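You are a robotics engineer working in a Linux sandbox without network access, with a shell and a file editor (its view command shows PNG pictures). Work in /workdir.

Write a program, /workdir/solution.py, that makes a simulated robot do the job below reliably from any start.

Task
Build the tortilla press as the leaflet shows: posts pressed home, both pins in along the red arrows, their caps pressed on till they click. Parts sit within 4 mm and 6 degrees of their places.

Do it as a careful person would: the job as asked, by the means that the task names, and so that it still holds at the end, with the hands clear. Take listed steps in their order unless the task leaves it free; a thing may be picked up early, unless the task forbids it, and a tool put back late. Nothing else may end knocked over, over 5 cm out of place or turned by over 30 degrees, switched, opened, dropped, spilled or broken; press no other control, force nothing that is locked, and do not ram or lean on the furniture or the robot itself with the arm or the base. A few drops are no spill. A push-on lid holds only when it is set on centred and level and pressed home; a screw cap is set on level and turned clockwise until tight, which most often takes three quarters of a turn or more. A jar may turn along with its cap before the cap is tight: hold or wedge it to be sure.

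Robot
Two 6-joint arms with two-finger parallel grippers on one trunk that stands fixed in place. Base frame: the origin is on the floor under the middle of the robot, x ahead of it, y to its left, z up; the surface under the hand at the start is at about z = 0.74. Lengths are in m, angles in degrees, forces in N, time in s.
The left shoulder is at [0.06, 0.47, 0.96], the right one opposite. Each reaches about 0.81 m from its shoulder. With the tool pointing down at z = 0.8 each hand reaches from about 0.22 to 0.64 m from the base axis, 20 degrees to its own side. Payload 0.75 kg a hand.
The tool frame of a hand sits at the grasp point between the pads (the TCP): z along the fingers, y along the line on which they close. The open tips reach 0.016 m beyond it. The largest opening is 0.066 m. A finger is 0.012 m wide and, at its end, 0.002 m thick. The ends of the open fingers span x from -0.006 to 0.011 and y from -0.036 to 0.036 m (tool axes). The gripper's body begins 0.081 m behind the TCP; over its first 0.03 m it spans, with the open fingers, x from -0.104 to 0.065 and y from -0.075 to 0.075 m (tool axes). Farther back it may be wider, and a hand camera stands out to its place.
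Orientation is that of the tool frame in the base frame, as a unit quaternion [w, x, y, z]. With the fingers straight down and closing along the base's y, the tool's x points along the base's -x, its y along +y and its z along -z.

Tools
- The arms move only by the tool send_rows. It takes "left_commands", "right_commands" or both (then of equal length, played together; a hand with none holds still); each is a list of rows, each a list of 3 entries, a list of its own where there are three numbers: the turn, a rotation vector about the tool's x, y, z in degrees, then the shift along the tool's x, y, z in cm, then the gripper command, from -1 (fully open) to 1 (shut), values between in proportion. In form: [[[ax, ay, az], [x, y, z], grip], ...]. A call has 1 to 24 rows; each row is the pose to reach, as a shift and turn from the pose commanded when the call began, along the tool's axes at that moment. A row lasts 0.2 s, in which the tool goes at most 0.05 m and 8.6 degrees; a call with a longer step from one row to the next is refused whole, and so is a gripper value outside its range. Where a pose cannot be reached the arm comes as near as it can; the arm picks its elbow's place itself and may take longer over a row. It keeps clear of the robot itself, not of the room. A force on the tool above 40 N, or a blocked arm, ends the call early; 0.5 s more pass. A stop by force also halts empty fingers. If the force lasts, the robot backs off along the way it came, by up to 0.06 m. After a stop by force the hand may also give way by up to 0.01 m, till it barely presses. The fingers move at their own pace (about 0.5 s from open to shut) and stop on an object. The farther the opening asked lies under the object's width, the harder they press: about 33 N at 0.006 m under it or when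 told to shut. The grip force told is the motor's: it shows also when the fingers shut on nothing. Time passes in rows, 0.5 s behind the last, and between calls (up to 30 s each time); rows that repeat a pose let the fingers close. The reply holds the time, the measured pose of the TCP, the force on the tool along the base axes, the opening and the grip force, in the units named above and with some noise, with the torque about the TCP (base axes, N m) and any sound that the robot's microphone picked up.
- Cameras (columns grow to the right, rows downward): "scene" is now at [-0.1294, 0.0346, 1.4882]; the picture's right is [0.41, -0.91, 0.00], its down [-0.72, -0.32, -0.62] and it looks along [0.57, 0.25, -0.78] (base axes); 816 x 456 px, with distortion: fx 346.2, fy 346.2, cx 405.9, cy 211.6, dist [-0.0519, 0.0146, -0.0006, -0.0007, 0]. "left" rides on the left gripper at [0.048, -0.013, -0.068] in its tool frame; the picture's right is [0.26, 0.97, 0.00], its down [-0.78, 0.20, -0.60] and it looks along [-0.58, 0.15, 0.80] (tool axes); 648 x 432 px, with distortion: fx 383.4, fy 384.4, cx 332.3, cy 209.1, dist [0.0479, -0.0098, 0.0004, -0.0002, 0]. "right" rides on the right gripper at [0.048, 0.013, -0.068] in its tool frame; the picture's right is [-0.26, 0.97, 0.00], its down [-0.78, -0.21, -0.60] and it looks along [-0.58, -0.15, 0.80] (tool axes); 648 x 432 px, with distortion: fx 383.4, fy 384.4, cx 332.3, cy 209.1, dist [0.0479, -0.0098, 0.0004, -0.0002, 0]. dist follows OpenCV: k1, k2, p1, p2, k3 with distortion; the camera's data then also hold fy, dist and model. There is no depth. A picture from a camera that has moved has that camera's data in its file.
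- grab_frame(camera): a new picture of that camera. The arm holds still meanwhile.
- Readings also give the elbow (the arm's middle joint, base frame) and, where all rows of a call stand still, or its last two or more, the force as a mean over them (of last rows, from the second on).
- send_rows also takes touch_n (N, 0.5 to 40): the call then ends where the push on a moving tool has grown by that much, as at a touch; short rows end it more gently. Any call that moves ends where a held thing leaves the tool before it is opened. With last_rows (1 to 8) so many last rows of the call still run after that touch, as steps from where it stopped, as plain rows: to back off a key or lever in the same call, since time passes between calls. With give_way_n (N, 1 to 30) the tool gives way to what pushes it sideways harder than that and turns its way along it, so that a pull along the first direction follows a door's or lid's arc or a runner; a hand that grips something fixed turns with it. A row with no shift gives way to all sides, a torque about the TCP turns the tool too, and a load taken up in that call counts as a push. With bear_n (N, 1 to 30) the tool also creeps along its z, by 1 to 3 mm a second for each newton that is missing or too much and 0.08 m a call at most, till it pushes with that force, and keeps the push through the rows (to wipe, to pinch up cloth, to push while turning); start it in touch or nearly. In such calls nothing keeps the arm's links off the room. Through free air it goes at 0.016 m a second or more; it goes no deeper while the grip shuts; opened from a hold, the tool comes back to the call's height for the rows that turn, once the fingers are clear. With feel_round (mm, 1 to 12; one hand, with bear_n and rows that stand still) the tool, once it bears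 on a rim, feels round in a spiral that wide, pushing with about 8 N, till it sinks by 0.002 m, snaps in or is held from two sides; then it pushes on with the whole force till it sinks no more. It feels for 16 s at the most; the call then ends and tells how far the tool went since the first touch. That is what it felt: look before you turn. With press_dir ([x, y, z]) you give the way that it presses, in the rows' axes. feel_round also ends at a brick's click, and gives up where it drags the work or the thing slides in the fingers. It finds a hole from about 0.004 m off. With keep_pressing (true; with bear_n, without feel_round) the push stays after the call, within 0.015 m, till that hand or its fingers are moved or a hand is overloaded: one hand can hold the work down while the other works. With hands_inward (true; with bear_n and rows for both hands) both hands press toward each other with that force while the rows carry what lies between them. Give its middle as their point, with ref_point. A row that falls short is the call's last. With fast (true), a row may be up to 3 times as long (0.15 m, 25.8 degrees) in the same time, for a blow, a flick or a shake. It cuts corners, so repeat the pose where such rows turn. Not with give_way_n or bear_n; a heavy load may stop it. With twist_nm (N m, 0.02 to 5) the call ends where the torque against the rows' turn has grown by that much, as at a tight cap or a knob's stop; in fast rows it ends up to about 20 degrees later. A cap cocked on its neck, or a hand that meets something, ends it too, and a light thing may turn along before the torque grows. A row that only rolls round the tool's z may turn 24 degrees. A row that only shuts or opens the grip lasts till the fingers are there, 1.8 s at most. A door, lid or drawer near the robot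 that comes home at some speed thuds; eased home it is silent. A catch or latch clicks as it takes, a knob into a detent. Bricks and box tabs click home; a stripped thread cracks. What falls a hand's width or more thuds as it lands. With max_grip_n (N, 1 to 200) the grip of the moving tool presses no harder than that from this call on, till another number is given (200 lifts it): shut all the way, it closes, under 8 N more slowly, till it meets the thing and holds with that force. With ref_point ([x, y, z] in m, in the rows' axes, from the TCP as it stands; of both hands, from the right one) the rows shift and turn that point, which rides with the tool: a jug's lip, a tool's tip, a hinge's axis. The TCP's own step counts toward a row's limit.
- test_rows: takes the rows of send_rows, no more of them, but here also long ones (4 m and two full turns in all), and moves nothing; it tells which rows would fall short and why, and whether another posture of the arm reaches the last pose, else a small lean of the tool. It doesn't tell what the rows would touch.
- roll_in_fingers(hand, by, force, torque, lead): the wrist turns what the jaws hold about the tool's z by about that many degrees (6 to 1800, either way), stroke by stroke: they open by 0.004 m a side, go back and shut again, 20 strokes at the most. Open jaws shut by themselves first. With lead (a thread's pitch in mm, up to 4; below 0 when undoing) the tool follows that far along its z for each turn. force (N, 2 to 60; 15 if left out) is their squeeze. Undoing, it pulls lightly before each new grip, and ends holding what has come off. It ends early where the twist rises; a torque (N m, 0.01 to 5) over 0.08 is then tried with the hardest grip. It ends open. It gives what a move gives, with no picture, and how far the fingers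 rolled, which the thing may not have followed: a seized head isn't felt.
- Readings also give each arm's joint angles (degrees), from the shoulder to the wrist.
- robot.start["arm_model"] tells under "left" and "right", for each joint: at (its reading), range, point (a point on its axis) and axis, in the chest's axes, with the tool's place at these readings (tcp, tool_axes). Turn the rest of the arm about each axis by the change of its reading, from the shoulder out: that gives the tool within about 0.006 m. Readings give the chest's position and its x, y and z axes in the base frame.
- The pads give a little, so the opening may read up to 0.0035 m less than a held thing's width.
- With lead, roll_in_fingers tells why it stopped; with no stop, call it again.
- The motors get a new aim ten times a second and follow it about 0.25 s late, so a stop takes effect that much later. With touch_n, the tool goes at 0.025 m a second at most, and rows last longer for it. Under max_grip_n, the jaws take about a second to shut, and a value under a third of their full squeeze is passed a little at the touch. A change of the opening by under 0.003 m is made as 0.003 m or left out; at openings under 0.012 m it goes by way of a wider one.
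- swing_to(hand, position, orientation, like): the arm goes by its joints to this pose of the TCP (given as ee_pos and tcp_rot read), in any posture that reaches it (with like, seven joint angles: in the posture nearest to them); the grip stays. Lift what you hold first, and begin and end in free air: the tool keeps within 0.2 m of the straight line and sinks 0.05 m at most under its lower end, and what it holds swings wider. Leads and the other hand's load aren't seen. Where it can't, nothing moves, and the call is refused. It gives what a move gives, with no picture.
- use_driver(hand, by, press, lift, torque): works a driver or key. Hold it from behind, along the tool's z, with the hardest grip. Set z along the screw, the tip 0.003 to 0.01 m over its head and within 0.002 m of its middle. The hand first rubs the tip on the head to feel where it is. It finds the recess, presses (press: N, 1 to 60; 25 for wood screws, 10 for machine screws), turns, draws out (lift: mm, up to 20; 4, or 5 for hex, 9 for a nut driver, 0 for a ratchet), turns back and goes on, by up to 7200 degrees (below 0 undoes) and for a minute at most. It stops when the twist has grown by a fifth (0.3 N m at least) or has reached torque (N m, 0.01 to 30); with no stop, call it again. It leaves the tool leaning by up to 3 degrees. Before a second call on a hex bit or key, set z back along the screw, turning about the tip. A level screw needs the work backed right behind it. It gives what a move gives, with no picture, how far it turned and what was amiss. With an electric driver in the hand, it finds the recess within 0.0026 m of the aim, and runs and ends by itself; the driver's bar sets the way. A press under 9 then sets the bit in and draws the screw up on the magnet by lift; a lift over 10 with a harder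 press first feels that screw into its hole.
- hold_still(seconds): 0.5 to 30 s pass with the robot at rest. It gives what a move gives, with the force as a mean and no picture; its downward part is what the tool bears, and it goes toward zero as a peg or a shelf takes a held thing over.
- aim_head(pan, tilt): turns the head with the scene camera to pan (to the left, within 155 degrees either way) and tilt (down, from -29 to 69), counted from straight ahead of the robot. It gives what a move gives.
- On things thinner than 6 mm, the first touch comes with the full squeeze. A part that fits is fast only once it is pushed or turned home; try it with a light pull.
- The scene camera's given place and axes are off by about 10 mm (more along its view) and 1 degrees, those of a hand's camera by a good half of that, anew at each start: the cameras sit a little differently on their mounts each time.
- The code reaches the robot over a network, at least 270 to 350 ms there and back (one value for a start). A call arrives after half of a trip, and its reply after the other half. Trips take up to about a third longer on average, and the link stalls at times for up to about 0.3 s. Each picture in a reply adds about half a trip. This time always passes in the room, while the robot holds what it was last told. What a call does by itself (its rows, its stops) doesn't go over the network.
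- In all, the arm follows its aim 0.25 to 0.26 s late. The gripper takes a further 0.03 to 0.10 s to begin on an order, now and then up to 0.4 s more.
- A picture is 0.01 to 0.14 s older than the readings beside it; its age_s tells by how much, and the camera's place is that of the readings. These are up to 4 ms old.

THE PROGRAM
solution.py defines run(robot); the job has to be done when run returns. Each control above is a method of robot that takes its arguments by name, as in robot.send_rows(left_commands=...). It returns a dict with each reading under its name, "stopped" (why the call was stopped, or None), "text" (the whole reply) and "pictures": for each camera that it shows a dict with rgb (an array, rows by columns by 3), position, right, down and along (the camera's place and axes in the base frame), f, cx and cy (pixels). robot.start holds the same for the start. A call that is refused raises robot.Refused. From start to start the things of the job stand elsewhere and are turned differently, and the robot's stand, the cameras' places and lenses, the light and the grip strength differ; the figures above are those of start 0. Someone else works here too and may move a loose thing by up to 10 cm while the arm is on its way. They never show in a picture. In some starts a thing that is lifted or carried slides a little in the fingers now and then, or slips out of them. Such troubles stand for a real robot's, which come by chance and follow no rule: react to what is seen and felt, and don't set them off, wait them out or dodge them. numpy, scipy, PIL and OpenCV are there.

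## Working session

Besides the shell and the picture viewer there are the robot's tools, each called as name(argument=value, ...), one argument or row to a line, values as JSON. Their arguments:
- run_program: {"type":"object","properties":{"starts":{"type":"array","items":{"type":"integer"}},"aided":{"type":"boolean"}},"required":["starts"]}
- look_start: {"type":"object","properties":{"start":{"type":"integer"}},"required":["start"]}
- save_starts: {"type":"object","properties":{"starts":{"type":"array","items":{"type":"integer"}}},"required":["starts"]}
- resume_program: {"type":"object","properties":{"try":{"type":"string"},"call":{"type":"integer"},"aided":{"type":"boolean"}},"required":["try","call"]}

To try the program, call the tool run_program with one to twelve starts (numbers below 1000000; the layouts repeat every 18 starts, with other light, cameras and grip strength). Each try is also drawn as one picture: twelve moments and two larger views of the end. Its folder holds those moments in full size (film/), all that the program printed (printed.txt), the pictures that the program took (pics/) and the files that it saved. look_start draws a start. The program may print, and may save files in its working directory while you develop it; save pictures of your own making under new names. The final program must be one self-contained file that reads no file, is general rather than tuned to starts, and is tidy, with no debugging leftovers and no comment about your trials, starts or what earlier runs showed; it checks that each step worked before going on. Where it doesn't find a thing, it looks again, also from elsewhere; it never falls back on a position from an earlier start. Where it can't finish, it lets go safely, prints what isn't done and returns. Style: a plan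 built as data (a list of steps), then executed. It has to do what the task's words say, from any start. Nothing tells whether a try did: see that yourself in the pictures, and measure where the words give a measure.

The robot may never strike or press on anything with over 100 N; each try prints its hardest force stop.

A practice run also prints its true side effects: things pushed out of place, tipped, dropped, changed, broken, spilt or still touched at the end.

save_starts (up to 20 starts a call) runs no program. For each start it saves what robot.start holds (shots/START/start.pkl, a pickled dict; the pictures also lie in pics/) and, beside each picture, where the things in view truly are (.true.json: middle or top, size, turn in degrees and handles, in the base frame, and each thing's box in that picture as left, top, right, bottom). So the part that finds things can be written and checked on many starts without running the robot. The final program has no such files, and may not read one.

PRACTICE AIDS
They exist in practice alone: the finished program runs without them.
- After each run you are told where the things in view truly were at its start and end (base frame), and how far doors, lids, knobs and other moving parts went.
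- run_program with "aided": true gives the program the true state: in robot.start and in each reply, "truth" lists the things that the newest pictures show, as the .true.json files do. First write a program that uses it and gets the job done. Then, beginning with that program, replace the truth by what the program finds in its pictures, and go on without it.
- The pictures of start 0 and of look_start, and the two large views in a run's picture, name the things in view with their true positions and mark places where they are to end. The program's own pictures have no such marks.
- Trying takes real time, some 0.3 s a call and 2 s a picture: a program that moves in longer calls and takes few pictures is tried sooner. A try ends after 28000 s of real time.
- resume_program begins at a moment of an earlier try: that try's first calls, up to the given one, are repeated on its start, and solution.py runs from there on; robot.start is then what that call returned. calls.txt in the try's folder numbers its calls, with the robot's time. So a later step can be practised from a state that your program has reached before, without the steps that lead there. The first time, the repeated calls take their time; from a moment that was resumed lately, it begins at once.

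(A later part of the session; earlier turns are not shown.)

```bash
cd /workdir && cat src/j_handle.py
```

```text
from i_plan import *

# ---------------------------------------------------------------- handling parts

SET_DOWN_COST, PASS_COST = 3.0, 3.5
AJAR = 0.03
BASE_SPOT, BASE_LEEWAY = np.array([0.385, -0.005]), np.array([0.02, 0.026])
WALL_GRASPS = pinches((0, 0, DECK - 0.005), 'x', np.arange(160, 201, 10), 0.007, 0.033)


def nearer_side(point):
    return min(SIDES, key=lambda side: norm(point - shoulder(side)))


def dragged(T, grip, shifts, steps=6):
    """Poses of the base while a point on it is drawn by each of the shifts, and the rest trails along."""
    path = [np.tile(T, (len(shifts), 1, 1))]
    for _ in range(steps):
        point = move(path[-1], grip)
        spin = np.cross(point - path[-1][:, :3, 3], shifts / steps)[:, 2] / (grip[:2] @ grip[:2] + 0.0095)
        path.append(pose(None, point + shifts / steps) @ Rz(np.degrees(spin)) @ pose(None, -point) @ path[-1])


class Handler(Planner):
    """Picks parts up, sets them down, passes them from hand to hand and slides them on the table."""

    def __init__(self, robot):
        super().__init__(robot)
        self.fitted = {}

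    def confirm(self, side, name):
        """Makes sure with the hand's camera that a part is about where it is thought to be."""
        world, kind, picture = self.world, KIT[name], self.snap(side)
        before, parent = world.at(name), world.parent[name]
        parent_seen = parent in FLAT and self.spot(picture, parent)
        seen = self.spot(picture, name)
        if parent is None and (seen is False or seen and kind not in ROUND_PARTS and picture.fits[name].share < 0.7):
            if self.find(picture, name, True):
                seen = True
                world.reframe(name, inv(world.at(name)) @ likest(kind, world.at(name), before))
        if seen is False and not (name in world.slack and parent_seen):
            self.lose_sight(name)
            raise Trouble(f'the {kind} is not where it was')
        distance, degrees = gap(before, world.at(name))
        if distance > 0.015 or degrees > 12:
            raise Trouble(f'the {kind} lies otherwise than expected')

    def lose_sight(self, name):
        """A loose part that isn't where it was thought to be has to be searched for anew."""
        if name not in ('base', *self.fitted.values()) and self.world.parent[name] not in SIDES:
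            self.world.forget(name)

    def close_on(self, side, name, grasp, posture):
        """Goes by way of a posture to a grasp on a thing and shuts the fingers on it."""
        world, G, width = self.world, grasp.poses[0], grasp.widths[0]
        self.set_grip(side, width + OPEN_BY)
        self.go(side, posture)
        self.confirm(side, name)
        self.line(side, world.at(name) @ G @ shift(z=-0.022))
        self.confirm(side, name)
        T = world.at(name) @ G
        self.line(side, T, 0.04, free=False)
        self.settle(side, T, PAD, within=0.0012, tries=2, free=False)
        self.set_grip(side, 0)
        least, most = (-0.0022, 0.0002) if KIT[name] in ROUND_PARTS and width else (-0.004, 0.005 if name == 'base' else 0.002)
        if not least < self.arms[side].opening - width < most:
            self.back_off(side, width + OPEN_BY)
            self.lose_sight(name)
            raise Trouble(f'the fingers did not close squarely on the {KIT[name]}')

    def hold(self, side, name, grasp):
        """From now on the part rides with the hand, squared up between the pads."""
        T, G, arm = self.world.at(name, side), grasp.poses[0], self.arms[side]
        point = move(T @ G, PAD)
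        T = pose(None, point * (1, 0, 1)) @ aligned(T[:3, :3] @ G[:3, 1], Y) @ pose(None, -point) @ T
        self.world.put(name, T, in_fingers(T, 1.5, 2.5) + spread(0.3, 0.3), side, KIT[name])
        arm.width, arm.weight = arm.opening, WEIGHT.get(KIT[name], 0.0)

    def back_off(self, side, opening):
        self.set_grip(side, opening)
        self.line(side, self.world.at(side) @ shift(z=-0.03), 0.04, free=False)
        self.line(side, shift(z=0.02) @ self.world.at(side), free=False)

    def let_go(self, side, onto=None):
        """Opens the hand on what it holds and draws back."""
        world, arm, name = self.world, self.arms[side], self.world.held(side)
        self.relax(side)
        world.attach(name, onto)
        world.loosen(name, level(world.at(name), 1, 0.7, 0.7, 0.7, world.shape(name).middle))
        arm.weight = 0.0
        self.back_off(side, arm.opening + LET_GO_BY)

    def pick(self, side, name, grasp, frame, posture):
        self.park(OTHER[side])
        self.world.reframe(name, inv(self.world.at(name)) @ frame)
        self.close_on(side, name, grasp, posture)
        self.hold(side, name, grasp)
        self.line(side, shift(z=0.045) @ self.world.at(side), free=False)
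        self.look(side, name)

    def set_down(self, side, name, spot, posture):
        world = self.world
        self.park(OTHER[side])
        self.go(side, posture)
        self.look(side, name)
        T = spot @ inv(world.local[name])
        self.line(side, shift(z=0.006) @ T)
        self.line(side, shift(z=-0.001) @ T, 0.02, free=False, force=(self.arms[side].weight + 1.5) * Z)
        spot = pose(None, (world.at(name) - spot)[:3, 3] * (1, 1, 0)) @ spot
        self.let_go(side)
        world.put(name, spot, level(spot, 2, 3, 0.3, 0.3), None, KIT[name])
        self.confirm(side, name)

    def pass_over(self, giver, name, giver_posture, frame, grasp, posture):
        world, taker = self.world, OTHER[giver]
        self.park(taker)
        self.go(giver, giver_posture)
        self.line(giver, tool_at(giver, giver_posture))
        self.look(giver, name)
        world.reframe(name, frame)
        self.close_on(taker, name, grasp, posture)
        self.hold(taker, name, grasp)
        self.arms[giver].weight = 0.0
        self.set_grip(giver, self.arms[giver].opening + LET_GO_BY)
        self.line(giver, world.at(giver) @ shift(z=-0.05), 0.04)
        self.look(taker, name)

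    def transfers(self, name, starts, ends):
        """The cheapest way to change a grasp: cost, the hand and the grasp to begin with, and what to do once it is held."""
        kind, options = KIT[name], [(np.inf, None, None, None)]
        if kind != 'pin':
            cost, *how = self.by_table(name, starts, ends)
            if how:
                side, g, spot, posture = how
                options.append((cost + SET_DOWN_COST, side, g, lambda side=side: self.set_down(side, name, spot, posture)))
        for side, (held, costs) in starts.items():
            if kind != 'plate' and OTHER[side] in ends:
                cost, *way = self.by_air(name, side, held, costs, ends[OTHER[side]])
                if way:
                    options.append((cost + PASS_COST, side, way[0], lambda side=side, way=way: self.pass_over(side, name, *way[1:])))
        return min(options, key=lambda option: option[0])

    def change_grasp(self, side, name, held, g, how):
        self.world.reframe(name, inv(held.poses[g] @ self.world.local[name]))
        how()

    def pick_for(self, names, ends):
        """Picks up one of the named parts, so that it gets most easily to one of the wanted grasps."""
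        grasps = GRASPS[KIT[names[0]]]
        for name in self.unsure & set(names):
            self.make_out(name)
        free = [side for side in SIDES if not self.world.held(side)]
        picks = {(name, side): self.picks(side, name, grasps) for name in names for side in free}
        options = [((choice.costs + ends[side]).min(), name, side, (choice.costs + ends[side]).argmin())
                   for (name, side), choice in picks.items() if side in ends]
        ease = {name: min(picks[name, side].costs.min() for side in free) for name in names}
        name = min(names, key=ease.get)
        if min(options, default=[np.inf])[0] > 5.5:
            if ease[name] > 4.5 and self.draw_in(name):
                return
            cost, side, g, _ = self.transfers(name, {side: (grasps, picks[name, side].costs) for side in free}, ends)
            options.append((cost, name, side, g))
            options += [(picks[name, side].costs.min() + 30, name, side, picks[name, side].costs.argmin()) for side in free]
        cost, name, side, g = min(options, key=lambda option: option[0])
        if np.isfinite(cost):
            self.pick(side, name, grasps.only(g), picks[name, side].frames[g], picks[name, side].postures[g])
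        elif not self.make_room(name):
            raise Trouble(f'there is no way to pick up the {KIT[name]}')

    def bring(self, names, place, sides):
        """Gets one of the named parts into one of the hands, held so that it can be set in its place."""
        world, grasps = self.world, GRASPS[place.kind]
        ends = {side: self.placings(side, names[0], grasps, place).costs for side in sides}
        if not any(np.isfinite(costs).any() for costs in ends.values()):
            raise Trouble(f'the place for the {place.kind} is out of reach')
        for rounds in range(9):
            name = next((name for name in names if world.parent[name] in SIDES), None)
            if not name:
                self.pick_for(names, ends)
                continue
            side, held = world.parent[name], self.holding(world.parent[name])
            choice = self.placings(side, name, held.only(0), place)
            direct = choice.costs[0] if side in sides else np.inf
            if direct > 6 + rounds:
                starts = {side: (held, held.costs)}
                cost, _, g, how = self.transfers(name, starts, ends)
                if not np.isfinite(min(cost, direct)):
                    cost, _, g, how = self.transfers(name, starts, {s: 3 * self.rng.random(len(grasps.costs)) for s in SIDES})
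                if cost < direct - rounds:
                    self.change_grasp(side, name, held, g, how)
                    continue
            if np.isfinite(direct):
                return side, name, choice.postures[0]
        raise Trouble(f'there is no way to get a good hold of the {place.kind}')

    def fingertip_places(self, side, name):
        """Tool poses with the shut pads on top of a lying part, the easiest first, and their costs."""
        T, shape = self.world.at(name), self.world.shape(name)
        size = np.ptp(shape.points, axis=0)
        along, near, azimuth, tilt = grid([0, -0.3, 0.3], [0, 0.009], np.arange(0, 360, 15), [-20, 0, 20, 35, 44, 50])
        points = move(T, shape.middle + along[:, None] * size * (size == size.max()))
        points += near[:, None] * unit(shoulder(side) - points) * (KIT[name] not in ROUND_PARTS)
        points[:, 2] = move(T, shape.points)[:, 2].max() + 0.005 * np.sin(np.radians(abs(tilt)))
        # Only the pads have grip: the hand leans so that they touch, and not the bare side of the fingers.
        touches = pose(None, points) @ Rz(azimuth) @ Ry(180 - tilt) @ Rz(180) @ shift(-PAD[0], 0, -TIP)
        extra = 3 * abs(along) + 200 * near + self.rng.random(len(tilt))
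        costs = self.rate(side, np.stack([shift(z=0.04) @ touches, touches]), [[AJAR], [0]], self.around(name), extra, len(tilt))[0]
        best = np.argsort(costs)[:min(30, np.isfinite(costs).sum())]
        return touches[best], extra[best]

    def useful_shifts(self, side, name):
        """Shifts by which a part can slide on the table, and how hard it would then be to pick up."""
        T, shape = self.world.at(name), self.world.shape(name)
        middle, obstacles = move(T, shape.middle), self.around(name)
        heading, length = grid(np.arange(0, 360, 15), [0.04, 0.08, 0.13])
        shifts = move(Rz(heading), X) * length[:, None]
        room = np.array([clearance([(pose(None, share * shifts) @ T, shape)], obstacles, False) for share in np.linspace(0, 1, 9)])
        inside = self.inside_edge(middle + shifts)
        fine = (room[1:] > np.minimum(room[0] - 0.002, 0.006)).all(0) & (inside > min(self.inside_edge(middle) - 0.001, 0.025))
        costs = 25 * np.clip(norm((middle + shifts - shoulder(side))[:, :2], axis=1) - 0.5, 0, None) + 8 * length
        costs += 80 * np.clip(0.03 - room[-1], 0, None) + 40 * np.clip(0.04 - inside, 0, None)
        picks = [min(self.picks(side, name, GRASPS[KIT[name]], pose(None, 0.85 * v) @ T).costs.min(), 6) for v in shifts[fine]]
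        return shifts[fine], costs[fine] + picks

    def draw_in(self, name):
        """Slides a part that lies too far off or too close to others, with a fingertip on its top."""
        world, shape, T = self.world, self.world.shape(name), self.world.at(name)
        options = []
        for side in [side for side in SIDES if not world.held(side) and world.parent[name] is None]:
            touches, awkward = self.fingertip_places(side, name)
            shifts, costs = self.useful_shifts(side, name) if len(touches) else ((), ())
            if len(shifts):
                t, s = grid(range(len(touches)), range(len(shifts)))
                stops = np.stack([shift(z=0.04) @ touches[t]] + [pose(None, share * shifts[s]) @ touches[t] for share in (0, 0.5, 1)])
                costs, postures = self.rate(side, stops, [[AJAR], [0], [0], [0]], self.around(name), awkward[t] + costs[s])
                i = costs.argmin()
                options.append((costs[i], side, touches[t[i]], shifts[s[i]], postures[i]))
        cost, *how = min(options, key=lambda option: option[0], default=[np.inf])
        if not np.isfinite(cost):
            return False
        side, touch, way, posture = how
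        self.park(OTHER[side])
        self.set_grip(side, AJAR)
        self.go(side, posture)
        self.confirm(side, name)
        self.set_grip(side, 0)
        touch = pose(None, move(world.at(name), shape.middle) - move(T, shape.middle)) @ touch
        self.line(side, shift(z=0.005) @ touch)
        self.settle(side, shift(z=0.005) @ touch, within=0.0015, tries=2)
        self.line(side, touch, free=False, force=8 * Z)
        self.line(side, pose(None, way) @ touch, 0.04, free=False, force=8 * Z - 4 * unit(way))
        self.line(side, shift(z=0.05) @ world.at(side), free=False)
        self.set_grip(side, AJAR)
        T = pose(None, 0.85 * way) @ world.at(name)
        world.put(name, T, level(T, 12, 10, 0.3, 0.3, shape.middle), None, KIT[name])
        picture = self.snap(side)
        if not (self.spot(picture, name) and picture.fits[name].share > 0.75 or self.find(picture, name, True)):
            self.lose_sight(name)
            raise Trouble(f'the {KIT[name]} did not come along')
        return True

    # -- bringing the base to where both hands reach all round it

    def off_centre(self, T):
        return T[..., :2, 3] - (max(BASE_SPOT[0], self.table[0, 0] + 0.118), BASE_SPOT[1])

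    def base_cost(self, T):
        return np.sum((self.off_centre(T) / BASE_LEEWAY) ** 2, -1) + (T[..., 0, 0] * SOCKET_Y / BASE_LEEWAY[1]) ** 2

    def loose_parts(self):
        return [name for name in self.world.kind if name not in (*FLAT, 'plate') and self.world.parent[name] is None]

    def base_grips(self):
        """Ways to hold the base: by the wall between two empty sockets, or by a post that stands in it."""
        world, grips = self.world, []
        for y in (-SOCKET_Y, SOCKET_Y):
            posts = [name for name in world.riders('base') if 'post' in name and world.local[name][1, 3] * y > 0]
            grips += [(name, world.local[name], GRASPS[KIT[name]]) for name in posts] or [('base', shift(y=y), WALL_GRASPS)]
        return [(name, T[:3, 3], grasps._replace(poses=T @ grasps.poses)) for name, T, grasps in grips]

    def best_slide(self, rating, ignore=()):
        """The slide of the base that is rated best: its cost, its path, the hand, the grasp and the first posture."""
        world, shape = self.world, SHAPES['base']
        T, obstacles = world.at('base'), self.bodies(['base', *world.riders('base'), *ignore, *SIDES])
        posts = [(world.at(name), world.shape(name)) for name in self.loose_parts() if 'post' in name and name not in ignore]
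        shifts = np.c_[tuple(grid(np.arange(-0.18, 0.1, 0.015), np.arange(-0.12, 0.121, 0.015), [0]))]
        options, now = [], rating(T[None])[0]
        for name, point, grasps in self.base_grips():
            paths = dragged(T, point, shifts)
            costs = rating(paths[-1]) + 10 * norm(shifts, axis=1)
            some = np.flatnonzero((costs < now - 0.8) & (paths[-1, :, 0, 3] > min(T[0, 3], self.table[0, 0] + 0.11)))
            for bodies, wanted in [(obstacles, 0.012)] + [([post], 0.032) for post in posts]:
                if len(some):
                    room = np.array([clearance([(path[some], shape)], bodies, False) for path in paths])
                    some = some[(room[1:] > np.minimum(room[0] - 0.001, wanted)).all(0)]
            options += [(costs[i], paths[:, i], name, grasps) for i in some[np.argsort(costs[some])][:40:4]]
        for cost, path, name, grasps in sorted(options, key=lambda option: option[0]):
            def stops(at):
                end = path[-1] @ inv(T) @ at
                return np.concatenate([pick_stops(at)[:3], [end, end @ shift(z=-0.03)]])

            around = self.bodies([name, *ignore, *SIDES])
            choices = {side: self.choose(side, T[None], grasps, stops, [OPEN_BY] * 5, around) for side in SIDES if not world.held(side)}
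            side = min(choices, key=lambda side: choices[side].costs.min())
            g = choices[side].costs.argmin()
            if choices[side].costs[g] < 6:
                return cost, path, side, grasps.only(g), choices[side].postures[g]
        return (now,)

    def set_aside(self, name, keep_off):
        grasps = GRASPS[KIT[name]]
        anyhow = {side: grasps.costs for side in SIDES}
        if self.world.parent[name] not in SIDES:
            self.pick_for([name], anyhow)
        side = self.world.parent[name]
        if side in SIDES:
            held = self.holding(side)
            _, *how = self.by_table(name, {side: (held, held.costs)}, anyhow, keep_off)
            if not how:
                raise Trouble(f'there is no room to set the {KIT[name]} aside')
            self.change_grasp(side, name, held, how[1], lambda: self.set_down(side, name, *how[2:]))

    def stand_aside(self, side):
        """Takes a hand out of the way; what it holds stays as level as it is."""
        if self.world.held(side):
            ahead = self.world.joints(side) * (0, 1, 1, 1, 1, 1)
            self.go(side, joints_near(side, pose(tool_at(side, ahead)[:3, :3], (0.45, -SIDES[side] * 0.37, 0.9)), ahead))
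        self.park(side)

    def slide_base(self, path, side, grasp, posture):
        world = self.world
        self.stand_aside(OTHER[side])
        self.close_on(side, 'base', grasp, posture)
        G = world.at(side, 'base')
        drag = -7 * unit((path[-1] @ G - path[0] @ G)[:3, 3])
        self.line(side, path[-1] @ G, 0.04, free=False, force=drag, via=path[1:-1] @ G)
        self.relax(side)
        T = world.at(side) @ inv(G)
        T = shift(T[0, 3], T[1, 3], TABLE) @ Rz(np.degrees(np.arctan2(T[1, 0], T[0, 0])))
        world.put('base', T, level(T, 3, 3, 0.3, 0.1, G[:3, 3]), None, 'base')
        self.back_off(side, grasp.widths[0] + LET_GO_BY)
        self.look(side, 'base')
        self.take_stock()

    def centre_base(self, bearable=2.5):
        world = self.world
        for _ in range(6):
            if self.base_cost(world.at('base')) < bearable:
                return
            self.find_missing()
            cost, *slide = self.best_slide(self.base_cost)
            loose = self.loose_parts() * (not any(map(world.held, SIDES)))
            free_cost, *free_slide = self.best_slide(self.base_cost, loose)
            if free_cost < cost - 2.5:
                swept = [(T, SHAPES['base']) for T in free_slide[0]]
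                self.set_aside(min(loose, key=lambda name: clearance([(world.at(name)[None], world.shape(name))], swept, False)), swept)
            elif slide:
                self.slide_base(*slide)
            else:
                return

    def lift_and_centre(self, name, place):
        """Where no hand can take a part straight to its place, one lifts it out of the way while the other centres the base."""
        world, grasps, base = self.world, GRASPS[place.kind], self.world.at('base')
        if world.parent[name] in SIDES or self.base_cost(base) < 1:
            return
        if min((self.picks(side, name, grasps).costs + self.placings(side, name, grasps, place).costs).min() for side in SIDES) > 6:
            world.local['base'] = shift(*(-0.6 * self.off_centre(base))) @ base
            ends = {side: self.placings(side, name, grasps, place).costs for side in SIDES}
            world.local['base'] = base
            self.pick_for([name], ends)
            self.centre_base(1)

    def make_room(self, name):
        """Slides the base away from a part that can't be got at beside it. Gives whether it did."""
        part = [(self.world.at(name), self.world.shape(name))]
        _, *slide = self.best_slide(lambda T: -200 * clearance([(T, SHAPES['base'])], part, False))
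        if slide:
            self.slide_base(*slide)
        return bool(slide)
```

```bash
cd /workdir && cat src/k_build.py src/l_job.py
```

```text
from j_handle import *

# ---------------------------------------------------------------- building the press

FORCES = (8, 14, 20, 26, 32, 38, 44)
CAP_FORCE, RUN_UP = 32, 0.007
LAID = ('plate', 'lever')
PIN_STAGES = (0.068, 0.049, 0.031, 0.016, 0.0015)
LIGHT_GRIP, FIRM_GRIP = 8, 16
NUDGES = 0.0015 * np.array([(0, 0), (0, 0), (1, 0), (-1, 0), (0, 1), (0, -1)])


def nudges(place):
    """Small shifts across the way in, to try one after the other."""
    return NUDGES @ np.array([np.cross(place.way, Y), Y]) * (place.kind not in LAID)


class Builder(Handler):
    """Sets the parts in their places and checks each."""

    def __init__(self, robot):
        super().__init__(robot)
        self.at_work, self.entered, self.attempt, self.seats = None, False, 0, {}

    def standing(self, name, place):
        """How far a part is short of its place along the way in, how far aside, and by how many degrees it is turned."""
        T = self.world.at(name, 'base')
        goal = nearest_goal(place, T)
        miss = move(goal, place.lead) - move(T, place.lead)
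        return miss @ place.way, norm(miss - (miss @ place.way) * place.way), gap(T, goal)[1]

    def started(self, name, place):
        out, aside, degrees = self.standing(name, place)
        return -0.008 < out < place.stroke - 0.003 and aside < (0.005 if 'post' in place.kind else 0.012) and degrees < 10

    def nearly_home(self, name, place):
        return self.standing(name, place)[0] < 0.005

    def in_line(self, name, place, out, aside=np.zeros(3)):
        """The part's pose on the base, in line with its place and that far short of it."""
        return pose(None, aside - out * place.way) @ nearest_goal(place, self.world.at(name, 'base'))

    def tool_for(self, name, place, out, aside=np.zeros(3)):
        return self.world.at('base') @ self.in_line(name, place, out, aside) @ inv(self.world.local[name])

    def way(self, place):
        return self.world.at('base')[:3, :3] @ place.way

    def posts(self):
        return [name for name in self.fitted.values() if 'post' in name]

    def seat(self, name, place, out, doubt, slack):
        """Notes that a part is led by its hole or socket; the doubt and the slack along it are in mm."""
        world, along = self.world, abs(place.way)
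        world.put(name, self.in_line(name, place, out), spread(0.3 + doubt * along, 0.5), 'base', place.kind)
        world.slack[name], self.seats[name] = spread(slack * along, 0), place

    def confirm(self, side, name):
        """A part that is led by its hole is no farther in than home, whatever a picture suggests."""
        super().confirm(side, name)
        if name in self.world.slack and name in self.seats:
            beyond = min(self.standing(name, self.seats[name])[0], 0)
            self.world.local[name] = pose(None, beyond * self.seats[name].way) @ self.world.local[name]

    # -- watching a part go in

    def neighbours(self, name, place):
        """The base and the parts on it that stand near a place."""
        world, point = self.world, move(place.goal, place.lead)
        return ['base'] + [other for other in world.riders('base') if other != name and
                           outside(move(inv(world.local[other]), point), world.shape(other).solids) < 0.07]

    def inspect(self, cameras, name, place):
        """Looks at a part and at where it belongs."""
        pictures, seen = [self.snap(camera) for camera in cameras], {}
        for other in self.neighbours(name, place) + [name]:
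            seen[other] = []
            for picture in pictures:
                seen[other].append(self.spot(picture, other, stays=other == 'base' and True in seen[other]))
        missed = any(there is False and picture.fits['base'].seen > 100 for there, picture in zip(seen['base'], pictures))
        if missed and not any(True in seen[other] for other in seen if other == 'base' or other in self.posts()):
            raise Trouble('the base is not where it was')
        if False in seen[name] and True not in seen[name]:
            self.lose_sight(name)
            raise Trouble(f'the {place.kind} is not where it should be')

    def jostled(self, name):
        """After a touch, the base may have shifted and the part slid in the fingers."""
        world = self.world
        world.loosen('base', level(world.at('base'), 0.4, 0.2))
        world.loosen(name, in_fingers(world.local[name], 0.6, 1.2))

    def watch(self, side, name, place):
        """Brings the free hand's camera to where it tells most about how the part stands. Gives the cameras to look with."""
        world, other = self.world, OTHER[side]
        if world.held(other):
            return [side]
        home = self.tool_for(name, place, 0)
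        stops = np.array([self.tool_for(name, place, place.stroke / 2), home, home @ shift(z=-0.03), shift(z=0.02) @ home @ shift(z=-0.03)])
        keep_off = [body for q in joints_near(side, stops, world.joints(side)) if np.isfinite(q).all() for body in arm_bodies(side, q, 0.05)]
        mouth = move(world.at('base') @ place.goal, place.lead) - 1.15 * place.stroke * self.way(place)
        groups = [[name], [n for n in self.neighbours(name, place) if n == 'base' or n in self.posts()]]
        to_mouth = adjoint(pose(None, -mouth) @ world.at(name))
        known = to_mouth @ world.doubt(name, 'base') @ to_mouth.T + spread(0.2, 0.2)
        if self.arms[other].opening < WIDEST - 0.003:
            self.set_grip(other, WIDEST)
        return [other, side] if self.take_view(other, mouth, groups, keep_off=keep_off, known=known) else [side]

    def line_up(self, side, name, place, out, cameras, aside=np.zeros(3)):
        world = self.world
        for _ in range(3):
            self.inspect(cameras, name, place)
            T = self.tool_for(name, place, out, aside)
            distance, degrees = gap(world.at(side), T)
            far = distance > 0.004 or degrees > 2
            if far:
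                self.line(side, T, 0.04)
            self.settle(side, T, move(world.local[name], place.lead), self.way(place))
            if not far:
                return

    # -- the stages of setting a part in

    def offer(self, names, place, sides):
        """Fetches a part and holds it just short of its place."""
        side, name, posture = self.bring(names, place, sides)
        self.park(OTHER[side])
        self.go(side, posture)
        self.inspect([side], name, place)
        self.at_work, self.entered = (side, name, place), False
        self.line(side, self.tool_for(name, place, place.stroke + 0.008))
        if place.kind in ROUND_PARTS:
            self.inspect(self.watch(side, name, place)[:1], name, place)
        return side, name, self.watch(side, name, place)

    def take_hold(self, name, sides, grasps, costs=0.0, push=np.zeros(3)):
        """Shuts one of the hands on a part that is on the base, with room to push it that far. Gives hand and grasp."""
        world, T = self.world, self.world.at(name)
        frames = T @ SPINS if KIT[name] in ROUND_PARTS else T[None]
        free = [side for side in SIDES if not world.held(side)]
        choices = {side: self.choose(side, frames, grasps, lambda at: np.concatenate([pick_stops(at)[:3], [pose(None, push) @ at]]),
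                                     [OPEN_BY] * 3 + [LET_GO_BY], self.bodies([name, *free]), costs) for side in sides if side in free}
        side = min(choices, key=lambda side: choices[side].costs.min(), default=None)
        if not side or not np.isfinite(choices[side].costs.min()):
            raise NoWay(f'there is no way to take hold of the {KIT[name]} on the base')
        g = choices[side].costs.argmin()
        self.park(OTHER[side])
        world.reframe(name, inv(T) @ frames[choices[side].frames[g]])
        self.close_on(side, name, grasps.only(g), choices[side].postures[g])
        return side, grasps.only(g)

    def regrip(self, name, place, sides, by_tips=False):
        """Takes hold of a part that is in its opening or, lest the fingers slide, sets their shut tips on its end."""
        grasps, push = (PRODS if by_tips else GRASPS)[place.kind], max(self.standing(name, place)[0] - 0.002, 0) * self.way(place)
        costs = slant(grasps, place) + pressing(place, pose(None, push) @ self.world.at(name) @ grasps.poses)
        side, grasp = self.take_hold(name, sides, grasps, costs + 0.4 * self.rng.random(len(grasps.costs)), push)
        self.hold(side, name, grasp)
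        return side

    def begin(self, place, sides=tuple(SIDES)):
        """Gets a part into a hand at its place, newly offered or taken hold of again. Gives hand, part and cameras."""
        world = self.world
        names = [name for name, kind in KIT.items() if kind == place.kind and name not in self.fitted.values()]
        self.take_stock()
        self.find_missing()
        for name in names:
            if world.parent[name] not in SIDES and self.started(name, place):
                by_tips = place.kind not in ('pin', *LAID) and self.nearly_home(name, place) and self.attempt % 2
                side = self.regrip(name, place, sides, by_tips)
                self.at_work, self.entered = (side, name, place), True
                return side, name, self.watch(side, name, place)
        self.centre_base(9 / (1 + 3 * self.attempt))
        if place.kind == 'plate':
            self.lift_and_centre(names[0], place)
        return self.offer(names, place, sides)

    def advance(self, side, name, place, out, force=1.0, aside=np.zeros(3), sway=0.0):
        """Moves a part along the way in, swaying from side to side if it has to find a slot. Gives the force it meets."""
        depths = np.linspace(self.standing(name, place)[0], out, 7)[1:-1] if sway else ()
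        via = [self.tool_for(name, place, depth, (-1) ** i * sway * X) for i, depth in enumerate(depths)]
        self.line(side, self.tool_for(name, place, out, aside), 0.01 if sway else 0.025, via, free=False, force=-force * self.way(place))
        self.jostled(name)
        return -self.arms[side].force @ self.way(place) * (self.standing(name, place)[0] > out + 0.0005)

    def enter(self, side, name, place, cameras):
        """Gets the leading end of the part into its opening. Gives the cameras that now watch it."""
        for attempt, aside in enumerate(nudges(place)):
            if self.entered:
                break
            if attempt % 2:
                cameras = self.watch(side, name, place) if not self.world.held(OTHER[side]) else cameras
            self.line_up(side, name, place, place.stroke + 0.0035, cameras, aside)
            if place.kind != 'pin' or self.advance(side, name, place, place.stroke - 0.004, 0.5, aside) < 6:
                sway = min(0.001 * (attempt + 1), 0.0025) * (place.kind in LAID)
                self.advance(side, name, place, place.stroke - 0.009, 0.5, aside, sway)
            self.inspect(cameras, name, place)
            self.entered = self.standing(name, place)[0] < place.stroke - 0.0045
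            if not self.entered:
                self.line(side, pose(None, -0.006 * self.way(place)) @ self.world.at(side), free=False)
                self.jostled(name)
        if not self.entered:
            raise Trouble(f'the {place.kind} does not go in')
        return cameras

    def loads(self, work, force):
        return {side: (self.tool_for(name, place, self.standing(name, place)[0]), -force * self.way(place)) for side, name, place in work}

    def press(self, work, most=FORCES[-1]):
        """Presses parts toward their places, harder each time, till something snaps home. Gives whether it did."""
        for force in FORCES:
            if 'snap' in self.heard or force > most or self.push(self.loads(work, force))['stopped']:
                break
        self.relax(*[side for side, _, _ in work])
        return 'snap' in self.heard

    def press_briskly(self, work):
        """Presses a tight cap on in one go after a short run-up, for a stretched arm can't lean any harder."""
        (side, _, place), loads = work[0], self.loads(work, CAP_FORCE)
        self.line(side, pose(None, -RUN_UP * self.way(place)) @ self.world.at(side), free=False)
        self.push(loads, 2)
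        self.relax(*loads)
        return 'snap' in self.heard

    def leave(self, side, name, place):
        """Lets go of a part that is in its opening."""
        out = self.standing(name, place)[0]
        self.let_go(side, 'base')
        if place.kind not in LAID:
            self.seat(name, place, out, 2, 12 if place.kind == 'pin' else 4)

    def finish(self, label, cameras, short):
        """Lets go and checks that the part sits in its place."""
        (side, name, place), self.at_work = self.at_work, None
        self.leave(side, name, place)
        self.inspect(cameras, name, place)
        out, aside, degrees = self.standing(name, place)
        if out > short or aside > 0.0022 or degrees > 4:
            raise Trouble(f'the {place.kind} is {1000 * out:.1f} mm short of its place and {1000 * aside:.1f} mm aside')
        self.fitted[label] = name

    # -- the steps of the leaflet

    def fit_post(self, label, places):
        """Presses a post into whichever of two sockets is empty and harder to get at."""
        world = self.world
        empty = [place for place in places if not any(self.started(name, place) for name in self.posts())]
        loose = [world.at(name)[:3, 3] for name in world.kind if KIT[name] == places[0].kind and world.parent[name] is None]
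        begun = [place for place in empty for name in world.kind if KIT[name] == place.kind and self.started(name, place)]
        source = shoulder(nearer_side(np.mean(loose or [-Y], 0)))
        place = max(begun or empty, key=lambda place: abs((world.at('base') @ place.goal)[1, 3] - source[1]))
        self.heard *= bool(begun)
        side, name, cameras = self.begin(place)
        cameras = self.enter(side, name, place, cameras)
        self.advance(side, name, place, 0)
        snapped = self.press([(side, name, place)])
        self.finish(label, cameras, 0.003 if snapped else 0.0005)
        self.seat(name, place, 0, 0, 0)

    def lay(self, label, place):
        """Lays the plate or the lever down with its end between two posts."""
        side, name, cameras = self.begin(place)
        cameras = self.enter(side, name, place, cameras)
        self.advance(side, name, place, 0.004, 0)
        self.inspect(cameras, name, place)
        self.settle(side, self.tool_for(name, place, 0.004), move(self.world.local[name], place.lead), Z, tries=3, free=False)
        self.advance(side, name, place, -0.001, self.arms[side].weight + 1.5)
        self.finish(label, cameras, 0.002)
        self.world.slack[name] = spread(np.array([0.5, 1.5, 0.3]), np.array([0.3, 0.3, 0.7]))

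    def steady(self, side, place):
        """Holds the post at the far end of a pin's way, so that the base stays put. Gives whether it can."""
        far_end = move(place.goal, place.lead)
        post = min(self.posts(), key=lambda name: norm(self.world.local[name][:3, 3] - far_end))
        try:
            self.take_hold(post, [side], GRASPS[KIT[post]])
        except NoWay:
            return False
        return True

    def fit_pin(self, label, place):
        """Slides a pin through in a light grip, so that it lines itself up. If it sticks, the other hand holds the press."""
        side, name, cameras = self.begin(place)
        stuck, steadied = 2 * self.entered, False
        cameras = self.enter(side, name, place, cameras)
        for attempt, aside in enumerate(nudges(place)):
            if stuck + attempt >= 2 and not steadied:
                steadied = self.steady(OTHER[side], place)
            self.set_grip(side, 0, FIRM_GRIP if steadied else LIGHT_GRIP)
            stages = [out for out in PIN_STAGES if out < self.standing(name, place)[0] - 0.003]
            if all(self.advance(side, name, place, out, 1.5, aside) < (14 if steadied else 7) for out in stages):
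                break
            self.advance(side, name, place, self.standing(name, place)[0] + 0.004, 0)
            self.inspect(cameras, name, place)
        if steadied:
            self.back_off(OTHER[side], self.arms[OTHER[side]].opening + LET_GO_BY)
        self.finish(label, cameras, 0.009)

    def fit_cap(self, label, place, pin_label, pin_place):
        """Presses a cap on with one hand while the other backs the pin's head."""
        world, pin = self.world, self.fitted[pin_label]
        side, name, cameras = self.begin(place, [nearer_side(move(world.at('base'), X))])
        if not self.entered:
            self.heard = ''
            self.line_up(side, name, place, place.stroke + 0.005, cameras)
        backer = self.regrip(pin, pin_place, [OTHER[side]], self.arms[side].width < KNOB)
        self.arms[backer].weight = 0.0
        self.advance(backer, pin, pin_place, 0, 2)
        self.enter(side, name, place, [side, backer])
        self.advance(side, name, place, 0.002)
        work = (side, name, place), (backer, pin, pin_place)
        if not (self.press(work, CAP_FORCE) or any(self.press_briskly(work) for _ in range(3) if self.nearly_home(name, place))):
            raise Trouble('the cap did not click')
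        world.loosen('base', level(world.at('base'), 2, 1))
        self.fitted[label], self.at_work = name, None
        self.leave(side, name, place)
        self.leave(backer, pin, pin_place)

    def check_press(self, places):
        """Looks the finished press over, from as many sides as it takes to see every part."""
        world, unseen = self.world, list(self.fitted.values())[::-1]
        self.take_stock()
        for side in 4 * list(SIDES):
            self.set_grip(side, WIDEST)
            name = min(unseen[:3], key=lambda name: norm(world.at(name)[:3, 3] - shoulder(side)))
            if self.take_view(side, move(world.at(name), world.shape(name).middle), [[name], unseen], (0.24, 0.3)):
                seen = self.look(side, 'base', *self.fitted.values())
                unseen = [name for name in unseen if not seen[name]]
            self.park(side)
            if not unseen:
                break
        for label, name in self.fitted.items():
            place = min((place for place in places if place.kind == KIT[name]), key=lambda place: self.standing(name, place)[1])
            out, aside, degrees = self.standing(name, place)
            if name in unseen or np.hypot(out, aside) > 0.004 or degrees > 6:
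                raise Trouble(f'the {label} is not seen in its place')

    # -- mishaps

    def recover(self):
        """After a mishap: what is in its opening is let go there, what isn't is drawn back, and so are empty hands."""
        world = self.world
        for side in SIDES:
            name = world.held(side)
            if name in self.fitted.values():
                self.let_go(side, 'base')
            elif not name and clearance(self.moving(side, world.joints(side)[None]), self.bodies([side]))[0] < 0.012:
                self.back_off(side, min(self.arms[side].opening + LET_GO_BY, WIDEST))
        if self.at_work:
            (side, name, place), self.at_work = self.at_work, None
            if world.held(side) != name:
                self.back_off(side, 0.03)
            elif self.entered and place.kind not in LAID and self.standing(name, place)[0] < place.stroke - 0.004:
                self.leave(side, name, place)
            else:
                back = max(place.stroke + 0.012 - self.standing(name, place)[0], 0.012)
                self.line(side, pose(None, -back * self.way(place)) @ world.at(side), free=False)

    def lay_down_and_forget(self):
        """When a step keeps failing, a held part may lie otherwise than thought: it is set down, to be found anew."""
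        for name in filter(None, map(self.world.held, SIDES)):
            self.set_aside(name, ())
            self.lose_sight(name)

    def empty_hand(self, side):
        """Sets down what a hand still holds, and takes the hand out of the way."""
        if self.world.held(side):
            self.set_aside(self.world.held(side), ())
        self.park(side)
from k_build import *

# ---------------------------------------------------------------- the job


def sockets(kind, y):
    return [Place(kind, shift(x, y, DECK), -Z, TENON, (0, 0, -TENON)) for x in (-SOCKET_X, SOCKET_X)]


def hinge(kind, y):
    """The places of the pin and of its cap at a pair of posts."""
    head = shift(-SOCKET_X - 0.01, y, DECK + POST_HOLE[kind])
    return Place('pin', head, X, SHAFT, (SHAFT, 0, 0)), Place('cap', head @ shift(SHAFT - 0.014), -X, 0.014, (0, 0, 0))


SHORT_SOCKETS, TALL_SOCKETS = sockets('short post', SOCKET_Y), sockets('tall post', -SOCKET_Y)
PLATE = Place('plate', shift(z=DECK), -Z, 0.028, (0, SOCKET_Y, 0.02))
LEVER = Place('lever', shift(0, -SOCKET_Y, DECK + RIB_TOP), -Z, 0.028, (0, 0, 0.011))
PLATE_PIN, PLATE_CAP = hinge('short post', SOCKET_Y)
LEVER_PIN, LEVER_CAP = hinge('tall post', -SOCKET_Y)
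PLACES = [*SHORT_SOCKETS, *TALL_SOCKETS, PLATE, LEVER, PLATE_PIN, PLATE_CAP, LEVER_PIN, LEVER_CAP]

PLAN = [
    ('find the kit', lambda builder, _: builder.survey()),
    ('bring the base within reach', lambda builder, _: builder.centre_base()),
    ('first short post', Builder.fit_post, SHORT_SOCKETS),
    ('second short post', Builder.fit_post, SHORT_SOCKETS),
    ('first tall post', Builder.fit_post, TALL_SOCKETS),
    ('second tall post', Builder.fit_post, TALL_SOCKETS),
    ('plate', Builder.lay, PLATE),
    ('plate pin', Builder.fit_pin, PLATE_PIN),
    ('plate cap', Builder.fit_cap, PLATE_CAP, 'plate pin', PLATE_PIN),
    ('lever', Builder.lay, LEVER),
    ('lever pin', Builder.fit_pin, LEVER_PIN),
    ('lever cap', Builder.fit_cap, LEVER_CAP, 'lever pin', LEVER_PIN),
    ('look the press over', lambda builder, _: builder.check_press(PLACES)),
]
TRIES = 7


def carry_out(builder, label, action, *arguments):
    """Tries a step until it has worked, or too often."""
    for builder.attempt in range(TRIES):
        try:
            if builder.attempt:
                builder.recover()
            if builder.attempt == 3:
                builder.lay_down_and_forget()
            action(builder, label, *arguments)
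            return True
        except Exception as trouble:
            print(f'{label}: {trouble}')
    return False


def build(builder, steps):
    for done, step in enumerate(steps):
        if not carry_out(builder, *step):
            carry_out(builder, 'let go', lambda builder, _: builder.recover())
            for side in SIDES:
                carry_out(builder, 'clear the hands', lambda builder, _: builder.empty_hand(side))
            print('Not done:', ', '.join(label for label, *_ in steps[done:]))
            return
    print('The press is built.')


def run(robot):
    build(Builder(robot), PLAN)
```

```bash
cd /workdir && cat dev/tmouth.py dev/devrt.py dev/x_drop.py; ls runs/019_start63 | head -50; ls runs/019_start63/pics | head -20; ls runs/019_start63/pics | wc -l
```

```text
import sys,os,re,glob,json,pickle,cv2,numpy as np
sys.path.insert(0,'/workdir/src');from h_look import *
rng=np.random.default_rng(0);shape=SHAPES['cap'];tiles=[]
for d in sorted(glob.glob('/workdir/runs/019_*')):
    L=pickle.load(open(d+'/log.pkl','rb'));txt=open(d+'/log.txt').read()
    pics=sorted(glob.glob(d+'/pics/*.png'));grabs=[i for i,(n,k,r) in enumerate(L) if n=='grab_frame']
    byn={int(os.path.basename(p).split('_')[0]):p for p in pics}
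    for n in sorted(set(map(int,re.findall(r'#(\d+) +merits',txt)))):
        cam=L[n][1]['camera'];f=[p for p in pics if os.path.basename(p) in (f'{n:03d}_{cam}.png',f'{n+1:03d}_{cam}.png')]
        if not f: print('nopic',n);continue
        dd=json.load(open(f[0][:-4]+'.json'));dd['rgb']=cv2.imread(f[0])[:,:,::-1].copy();p=Picture(dd)
        ov=cv2.rotate(cv2.imread(f'{d}/v{n:04d}.jpg'),cv2.ROTATE_180).astype(int);g=np.argwhere((ov[...,1]>200)&(ov[...,0]<90)&(ov[...,2]<90))
        if len(g)<30: continue
        uv=(g.min(0)+g.max(0))[::-1]/2;caps=[np.array(x['centre']) for x in L[n][2]['truth'] if 'cap' in x['name']]
        if not caps: continue
        view=inv(p.told);c=min(caps,key=lambda c:norm(p.project(move(view,c))-uv));mid=move(p.told,p.rays(uv)[0]*move(view,c)[2])
        poses=pose(None,mid)@CAP_TURNS@pose(None,-shape.middle)
        fits=[locate(p,shape,view@T,level(T,4,12,4,6,shape.middle),[],rng) for T in poses];fit=max(fits,key=lambda f:f.merit);T=fit.T
        facing=unit(move(T,(CAP/2,0,0)))@T[:3,0]
        rim,m=(np.median(p.map(.5)[...,0].ravel()[p.index(p.project(move(T,disc(CAP*(facing<0),r))))[0]]) for r in (.0085,.0025))
        if abs(facing)<.3: continue
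        t=cv2.resize(cv2.getRectSubPix(dd['rgb'][:,:,::-1].copy(),(90,90),tuple(map(float,uv))),(130,130));t=cv2.convertScaleAbs(t,alpha=1.3)
        cv2.putText(t,f'{rim-m:.2f} f{facing:.1f}',(2,13),0,.45,(0,255,255),1);tiles.append((rim-m,t))
tiles=[t for _,t in sorted(tiles,key=lambda x:x[0])]
while len(tiles)%12: tiles.append(np.zeros_like(tiles[0]))
cv2.imwrite('/tmp/m.jpg',np.vstack([np.hstack(tiles[i:i+12]) for i in range(0,len(tiles),12)]))
# development runtime: logging, overlays, truth
import pickle, sys, traceback, os, functools, time as _time
np.set_printoptions(suppress=True, linewidth=200, precision=4)
LOG = open('log.txt', 'w'); DEPTH = [0]; REC = [None]; T0 = _time.process_time()
def say(*a):
    r = REC[0]
    _print(f'#{r.n if r else 0:<4}' + ' ' * DEPTH[0], *a, file=LOG); LOG.flush()
_print = print
def print(*a):
    _print(f'#{REC[0].n}', *a); say('PRINT', *a); e = sys.exc_info()[1]
    if e is not None and not isinstance(e, Trouble): say(traceback.format_exc()); _print('BUG', traceback.format_exc()[-400:])
class Rec:
    def __init__(s, robot):
        s.r = robot; s.log = []; s.start = robot.start; s.Refused = robot.Refused; s.last = robot.start; s.n = 0; s.truth = robot.start.get('truth'); s.b = None
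        s.log.append(('start', {}, s.strip(robot.start))); REC[0] = s
    def strip(s, r):
        d = {k: v for k, v in r.items() if k != 'pictures'}
        d['pictures'] = {c: {k: v for k, v in p.items() if k != 'rgb'} for c, p in r.get('pictures', {}).items()}
        return d
    def __getattr__(s, n):
        def f(**k):
            s.n += 1
            try: r = getattr(s.r, n)(**k)
            except s.Refused as e:
                s.log.append((n, k, str(e))); say('REFUSED', n, e); raise
            s.log.append((n, k, s.strip(r)))
            if 'left_ee_pos' in r: s.last = r
            if n == 'grab_frame': s.truth = r.get('truth')
            if r.get('stopped'): say('STOPPED', r['stopped'])
            for l in r.get('text', '').split('\n'):
                if l and not l.startswith(('time', 'left_', 'right_', 'chest', 'head pan', 'left joints', 'right joints', 'stopped', 'stops so far')) and n != 'grab_frame': say('TEXT', l[:200])
            return r
        return f
    def save(s): pickle.dump(s.log, open('log.pkl', 'wb'))
def overlay(p, n):
    im = cv2.convertScaleAbs(p.rgb[:, :, ::-1], alpha=1.3)
    for f in p.fits.values():
        if not hasattr(f, 'edges'): continue
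        for uv, g in zip(f.edges.uv, f.good):
            x, y = np.rint(uv).astype(int)
            if 0 <= x < im.shape[1] and 0 <= y < im.shape[0]: im[y:y + 2, x:x + 2] = (0, 255, 0) if g > .4 else (255, 0, 255)
    if p.size[0] < 700: im = cv2.rotate(im, cv2.ROTATE_180)
    cv2.putText(im, f'{n} {p.camera[:5]}', (3, 14), 0, .5, (0, 255, 255), 1)
    cv2.imwrite(f'v{n:04d}.jpg', im, [cv2.IMWRITE_JPEG_QUALITY, 85])
def mm(T): return (twist_of(T) * [1e3, 1e3, 1e3, 57.3, 57.3, 57.3]).round(1)
def kind_of(n):
    return next((k for k in ('base', 'plate', 'lever', 'rest', 'short post', 'tall post', 'pin', 'cap') if k in n), None)
MID = {'base': (0, 0, .017), 'plate': (0, .021, .021), 'lever': (0, .1275, .011), 'short post': (0, 0, .014), 'tall post': (0, 0, .025), 'pin': (.040, 0, 0), 'cap': (.01, 0, 0), 'rest': (0, 0, .008)}
def truth_err(b, name):
    t = b.robot.truth; w = b.world
    if not t or name not in w.kind: return ''
    c = move(w.at(name), MID[KIT[name]]); cs = [np.array(x['centre']) for x in t if kind_of(x['name']) == KIT[name]]
    if not cs: return ''
    return 'err ' + str(((c - min(cs, key=lambda x: norm(x - c))) * 1e3).round(1))
_spot = Looker.spot
def spot(self, picture, name, stays=False):
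    before = self.world.at(name, picture.camera)
    r = _spot(self, picture, name, stays); f = picture.fits[name]
    if r is not None:
        say(f'{picture.camera[:5]} {name}: {r} seen {f.seen:.0f} sh {f.share:.2f} su {getattr(f, "surprise", 0):.0f}', mm(inv(before) @ f.T), truth_err(self, name))
        overlay(picture, self.robot.n)
    else: say(f'{picture.camera[:5]} {name}: unseen')
    return r
Looker.spot = spot
_find = Looker.find
def find(self, picture, name, thorough=False):
    r = _find(self, picture, name, thorough)
    say('find', picture.camera[:5], name, thorough, r, *((f'sh {picture.fits[name].share:.2f}', mm(self.world.at(name)), truth_err(self, name)) if r else ())); overlay(picture, self.robot.n); return r
Looker.find = find
def brief(x):
    if isinstance(x, Place): return x.kind + str((x.goal[:3, 3] * 1e3).round())
    if isinstance(x, Grasps): return 'G' + str(mm(x.poses[0]).round()) if len(x.poses) == 1 else 'G*'
    if isinstance(x, np.ndarray): return str(mm(x).round()) if x.shape == (4, 4) else str(x.round(3 if abs(x).max(initial=0) < 3 else 0)) if x.size < 8 else '[..]'
    if isinstance(x, (float, np.floating)): return f'{x:.4g}'
    if isinstance(x, (list, tuple)): return '(' + ' '.join(map(brief, x)) + ')'
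    if isinstance(x, dict): return '{' + ' '.join(map(str, x)) + '}'
    if callable(x) or isinstance(x, Shape): return '.'
    return str(x)
def trace(cls, name, after=None, before=True):
    if not hasattr(cls, name): return
    f = getattr(cls, name)
    @functools.wraps(f)
    def g(self, *a, **k):
        if before: say('>', name, *[brief(x)[:90] for x in a], *[f'{n}={brief(v)[:40]}' for n, v in k.items()])
        DEPTH[0] += before; t = _time.process_time()
        try: r = f(self, *a, **k)
        finally: DEPTH[0] -= before
        if after: say('<', name, after(self, r, *a), f'cpu {_time.process_time() - t:.1f}' if _time.process_time() - t > 1 else '')
        return r
    setattr(cls, name, g)
def feel(b, side):
    r = b.robot.last
    return f"{side} p {(b.world.at(side)[:3, 3] * 1e3).round(1)} F {r.get(side + '_ft_force')} op {b.arms[side].opening}"
def stand(b, name, place):
    o, a, d = b.standing(name, place); T = b.world.at(name, 'base')
    return f'out {o * 1e3:.1f} aside {a * 1e3:.1f} deg {d:.1f} {mm(inv(nearest_goal(place, T)) @ T)}'
for n in 'survey take_stock seek confirm close_on back_off let_go pick set_down pass_over pick_for bring draw_in set_aside centre_base slide_base stand_aside lift_and_centre make_room press_briskly lay_down_and_forget line_up offer enter regrip begin finish recover steady check_press empty_hand'.split(): trace(Builder, n)
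for n in 'transfers by_table by_air best_slide'.split(): trace(Builder, n, lambda s, r, *a: brief(r[0]), False)
trace(Builder, 'take_view', lambda s, r, *a: r, False)
trace(Builder, 'route', lambda s, r, *a: f'{a[0]} {len(r)} {r[-1].round()}', False)
trace(Builder, 'settle', lambda s, r, *a: f'{r * 1e3:.2f}', False)
trace(Builder, 'hold', lambda s, r, side, name, g: f'{feel(s, side)} off {mm(s.world.local[name] @ g.poses[0])}', False)
trace(Builder, 'inspect', lambda s, r, c, name, place: stand(s, name, place), False)
trace(Builder, 'advance', lambda s, r, side, name, place, *a: f'{brief(a[:2])} met {r:.1f} {stand(s, name, place)} {feel(s, side)}', False)
trace(Builder, 'push', lambda s, r, loads, *a: ' | '.join(f'{brief(l[1])} {feel(s, side)}' for side, l in loads.items()), False)
trace(Builder, 'picks', lambda s, r, side, name, *a: f'{side} {name} {r.costs.min():.1f} n {np.isfinite(r.costs).sum()}', False)
trace(Builder, 'placings', lambda s, r, side, name, *a: f'{side} {name} {r.costs.min():.1f} n {np.isfinite(r.costs).sum()}', False)
def keep(b, index):
    d = dict(b.__dict__); d.pop('robot'); d['seats'] = {n: tuple(p) for n, p in d['seats'].items()}; d['at_work'] = None
    d['fixtures'] = [(T, s.__dict__) for T, s in d['fixtures']]; d['world'] = d['world'].__dict__; d['arms'] = {s: a.__dict__ for s, a in d['arms'].items()}
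    pickle.dump((index, b.robot.n, d), open(f'state{index:02d}_{b.robot.n}.pkl', 'wb'))
def restore(robot, blob):
    index, robot.n, d = blob['state']; robot.start = blob['start']; b = Builder.__new__(Builder)
    def make(cls, dd): o = cls(); o.__dict__.update(dd); return o
    d['fixtures'] = [(T, make(Shape, s)) for T, s in d['fixtures']]; d['world'] = make(World, d['world']); d['arms'] = {s: make(Arm, a) for s, a in d['arms'].items()}
    d['seats'] = {n: Place(*p) for n, p in d.get('seats', {}).items()}
    b.__dict__.update(d); b.robot = robot
    return b, index
_carry = carry_out
def carry_out(builder, label, *a):
    if label not in [s[0] for s in PLAN]: return _carry(builder, label, *a)
    index = [s[0] for s in PLAN].index(label); REC[0].b = builder
    try: keep(builder, index)
    except Exception: say('KEEP FAILED', traceback.format_exc())
    say(f'======== {index} {label}  t={builder.robot.last.get("time")} cpu={_time.process_time() - T0:.0f}')
    if index >= STOP_AT: raise SystemExit
    return _carry(builder, label, *a)
STOP_AT = 99; RESUME = None
_run = run
def run(robot):
    robot = Rec(robot)
    try:
        if RESUME:
            import base64, zlib
            b, index = restore(robot, pickle.loads(zlib.decompress(base64.b64decode(RESUME))))
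            pickle.dump(dict(robot.start), open('start.pkl', 'wb'))
            build(b, PLAN[index:])
        else:
            pickle.dump(dict(robot.start), open('start.pkl', 'wb')); _run(robot)
    except SystemExit: pass
    except Exception: say(traceback.format_exc()); _print(traceback.format_exc()[-500:])
    finally: robot.save(); say('END', robot.last.get('time'), f'cpu={_time.process_time() - T0:.0f}')
_take_in = Looker.take_in
def take_in(self, picture, name, fit, *a):
    _take_in(self, picture, name, fit, *a)
    say('take_in', picture.camera[:5], name, f'seen {fit.seen:.0f} sh {fit.share:.2f} merit {fit.merit:.1f}', 'axis', self.world.at(name)[:3, 0].round(2), truth_err(self, name)); overlay(picture, self.robot.n)
Looker.take_in = take_in
_make_out = Looker.make_out
def make_out(self, name):
    global locate
    say('> make_out', name); real = locate; got = []
    def spy(*a):
        f = real(*a); got.append(f.merit)
        if len(got) % 14 == 0: say('  merits', np.maximum(got[-14:], -5).round().astype(int))
        return f
    locate = spy
    try: _make_out(self, name)
    finally: locate = real
Looker.make_out = make_out
def drops(b, label):
    rng = np.random.default_rng(int(b.robot.start['left_ee_pos'][0] * 1e4))
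    for i in range(6):
        name = f'cap {1 + i % 2}'; side = nearer_side(move(b.world.at('base'), X))
        say('------- round', i, name)
        for attempt in range(3):
            try:
                if attempt: b.recover()
                b.take_stock(); b.find_missing()
                side, name, posture = b.bring([name], PLATE_CAP, [side])
                b.park(OTHER[side]); b.go(side, posture)
                b.inspect(b.watch(side, name, PLATE_CAP), name, PLATE_CAP); print('round', i, 'held well')
                b.park(OTHER[side])
                if i > 3: b.set_aside(name, ()); break
                for _ in range(50):
                    T = b.world.at(side).copy(); T[:3, 3] = rng.uniform(0.3, 0.48), -SIDES[side] * rng.uniform(0.05, 0.36), rng.uniform(0.81, 0.87)
                    q = joints_near(side, T, b.world.joints(side))
                    if np.isfinite(q).all() and np.isfinite(strain(q)):
                        with suppress(NoWay):
                            b.go(side, q); break
                b.world.forget(name); b.set_grip(side, 0.045)
                break
            except Exception as e: print('round', i, e)
PLAN[2:] = [('drops', drops)]
calls.txt
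film
film.png
log.pkl
log.txt
pics
printed.txt
solution.py
start.pkl
state00_0.pkl
state01_19.pkl
state02_35.pkl
v0004.jpg
v0006.jpg
v0008.jpg
v0010.jpg
v0013.jpg
v0015.jpg
v0017.jpg
v0022.jpg
v0024.jpg
v0033.jpg
v0035.jpg
v0036.jpg
v0039.jpg
v0041.jpg
v0045.jpg
v0049.jpg
v0052.jpg
v0054.jpg
v0061.jpg
v0070.jpg
v0076.jpg
v0077.jpg
v0080.jpg
v0084.jpg
v0086.jpg
v0091.jpg
v0096.jpg
v0099.jpg
v0101.jpg
v0106.jpg
v0115.jpg
v0121.jpg
v0124.jpg
v0127.jpg
v0130.jpg
v0133.jpg
v0135.jpg
v0141.jpg
000_left.json
000_left.png
000_right.json
000_right.png
000_scene.json
000_scene.png
005_scene.json
005_scene.png
008_left.json
008_left.png
010_left.json
010_left.png
013_left.json
013_left.png
017_right.json
017_right.png
020_right.json
020_right.png
022_right.json
022_right.png
170
```

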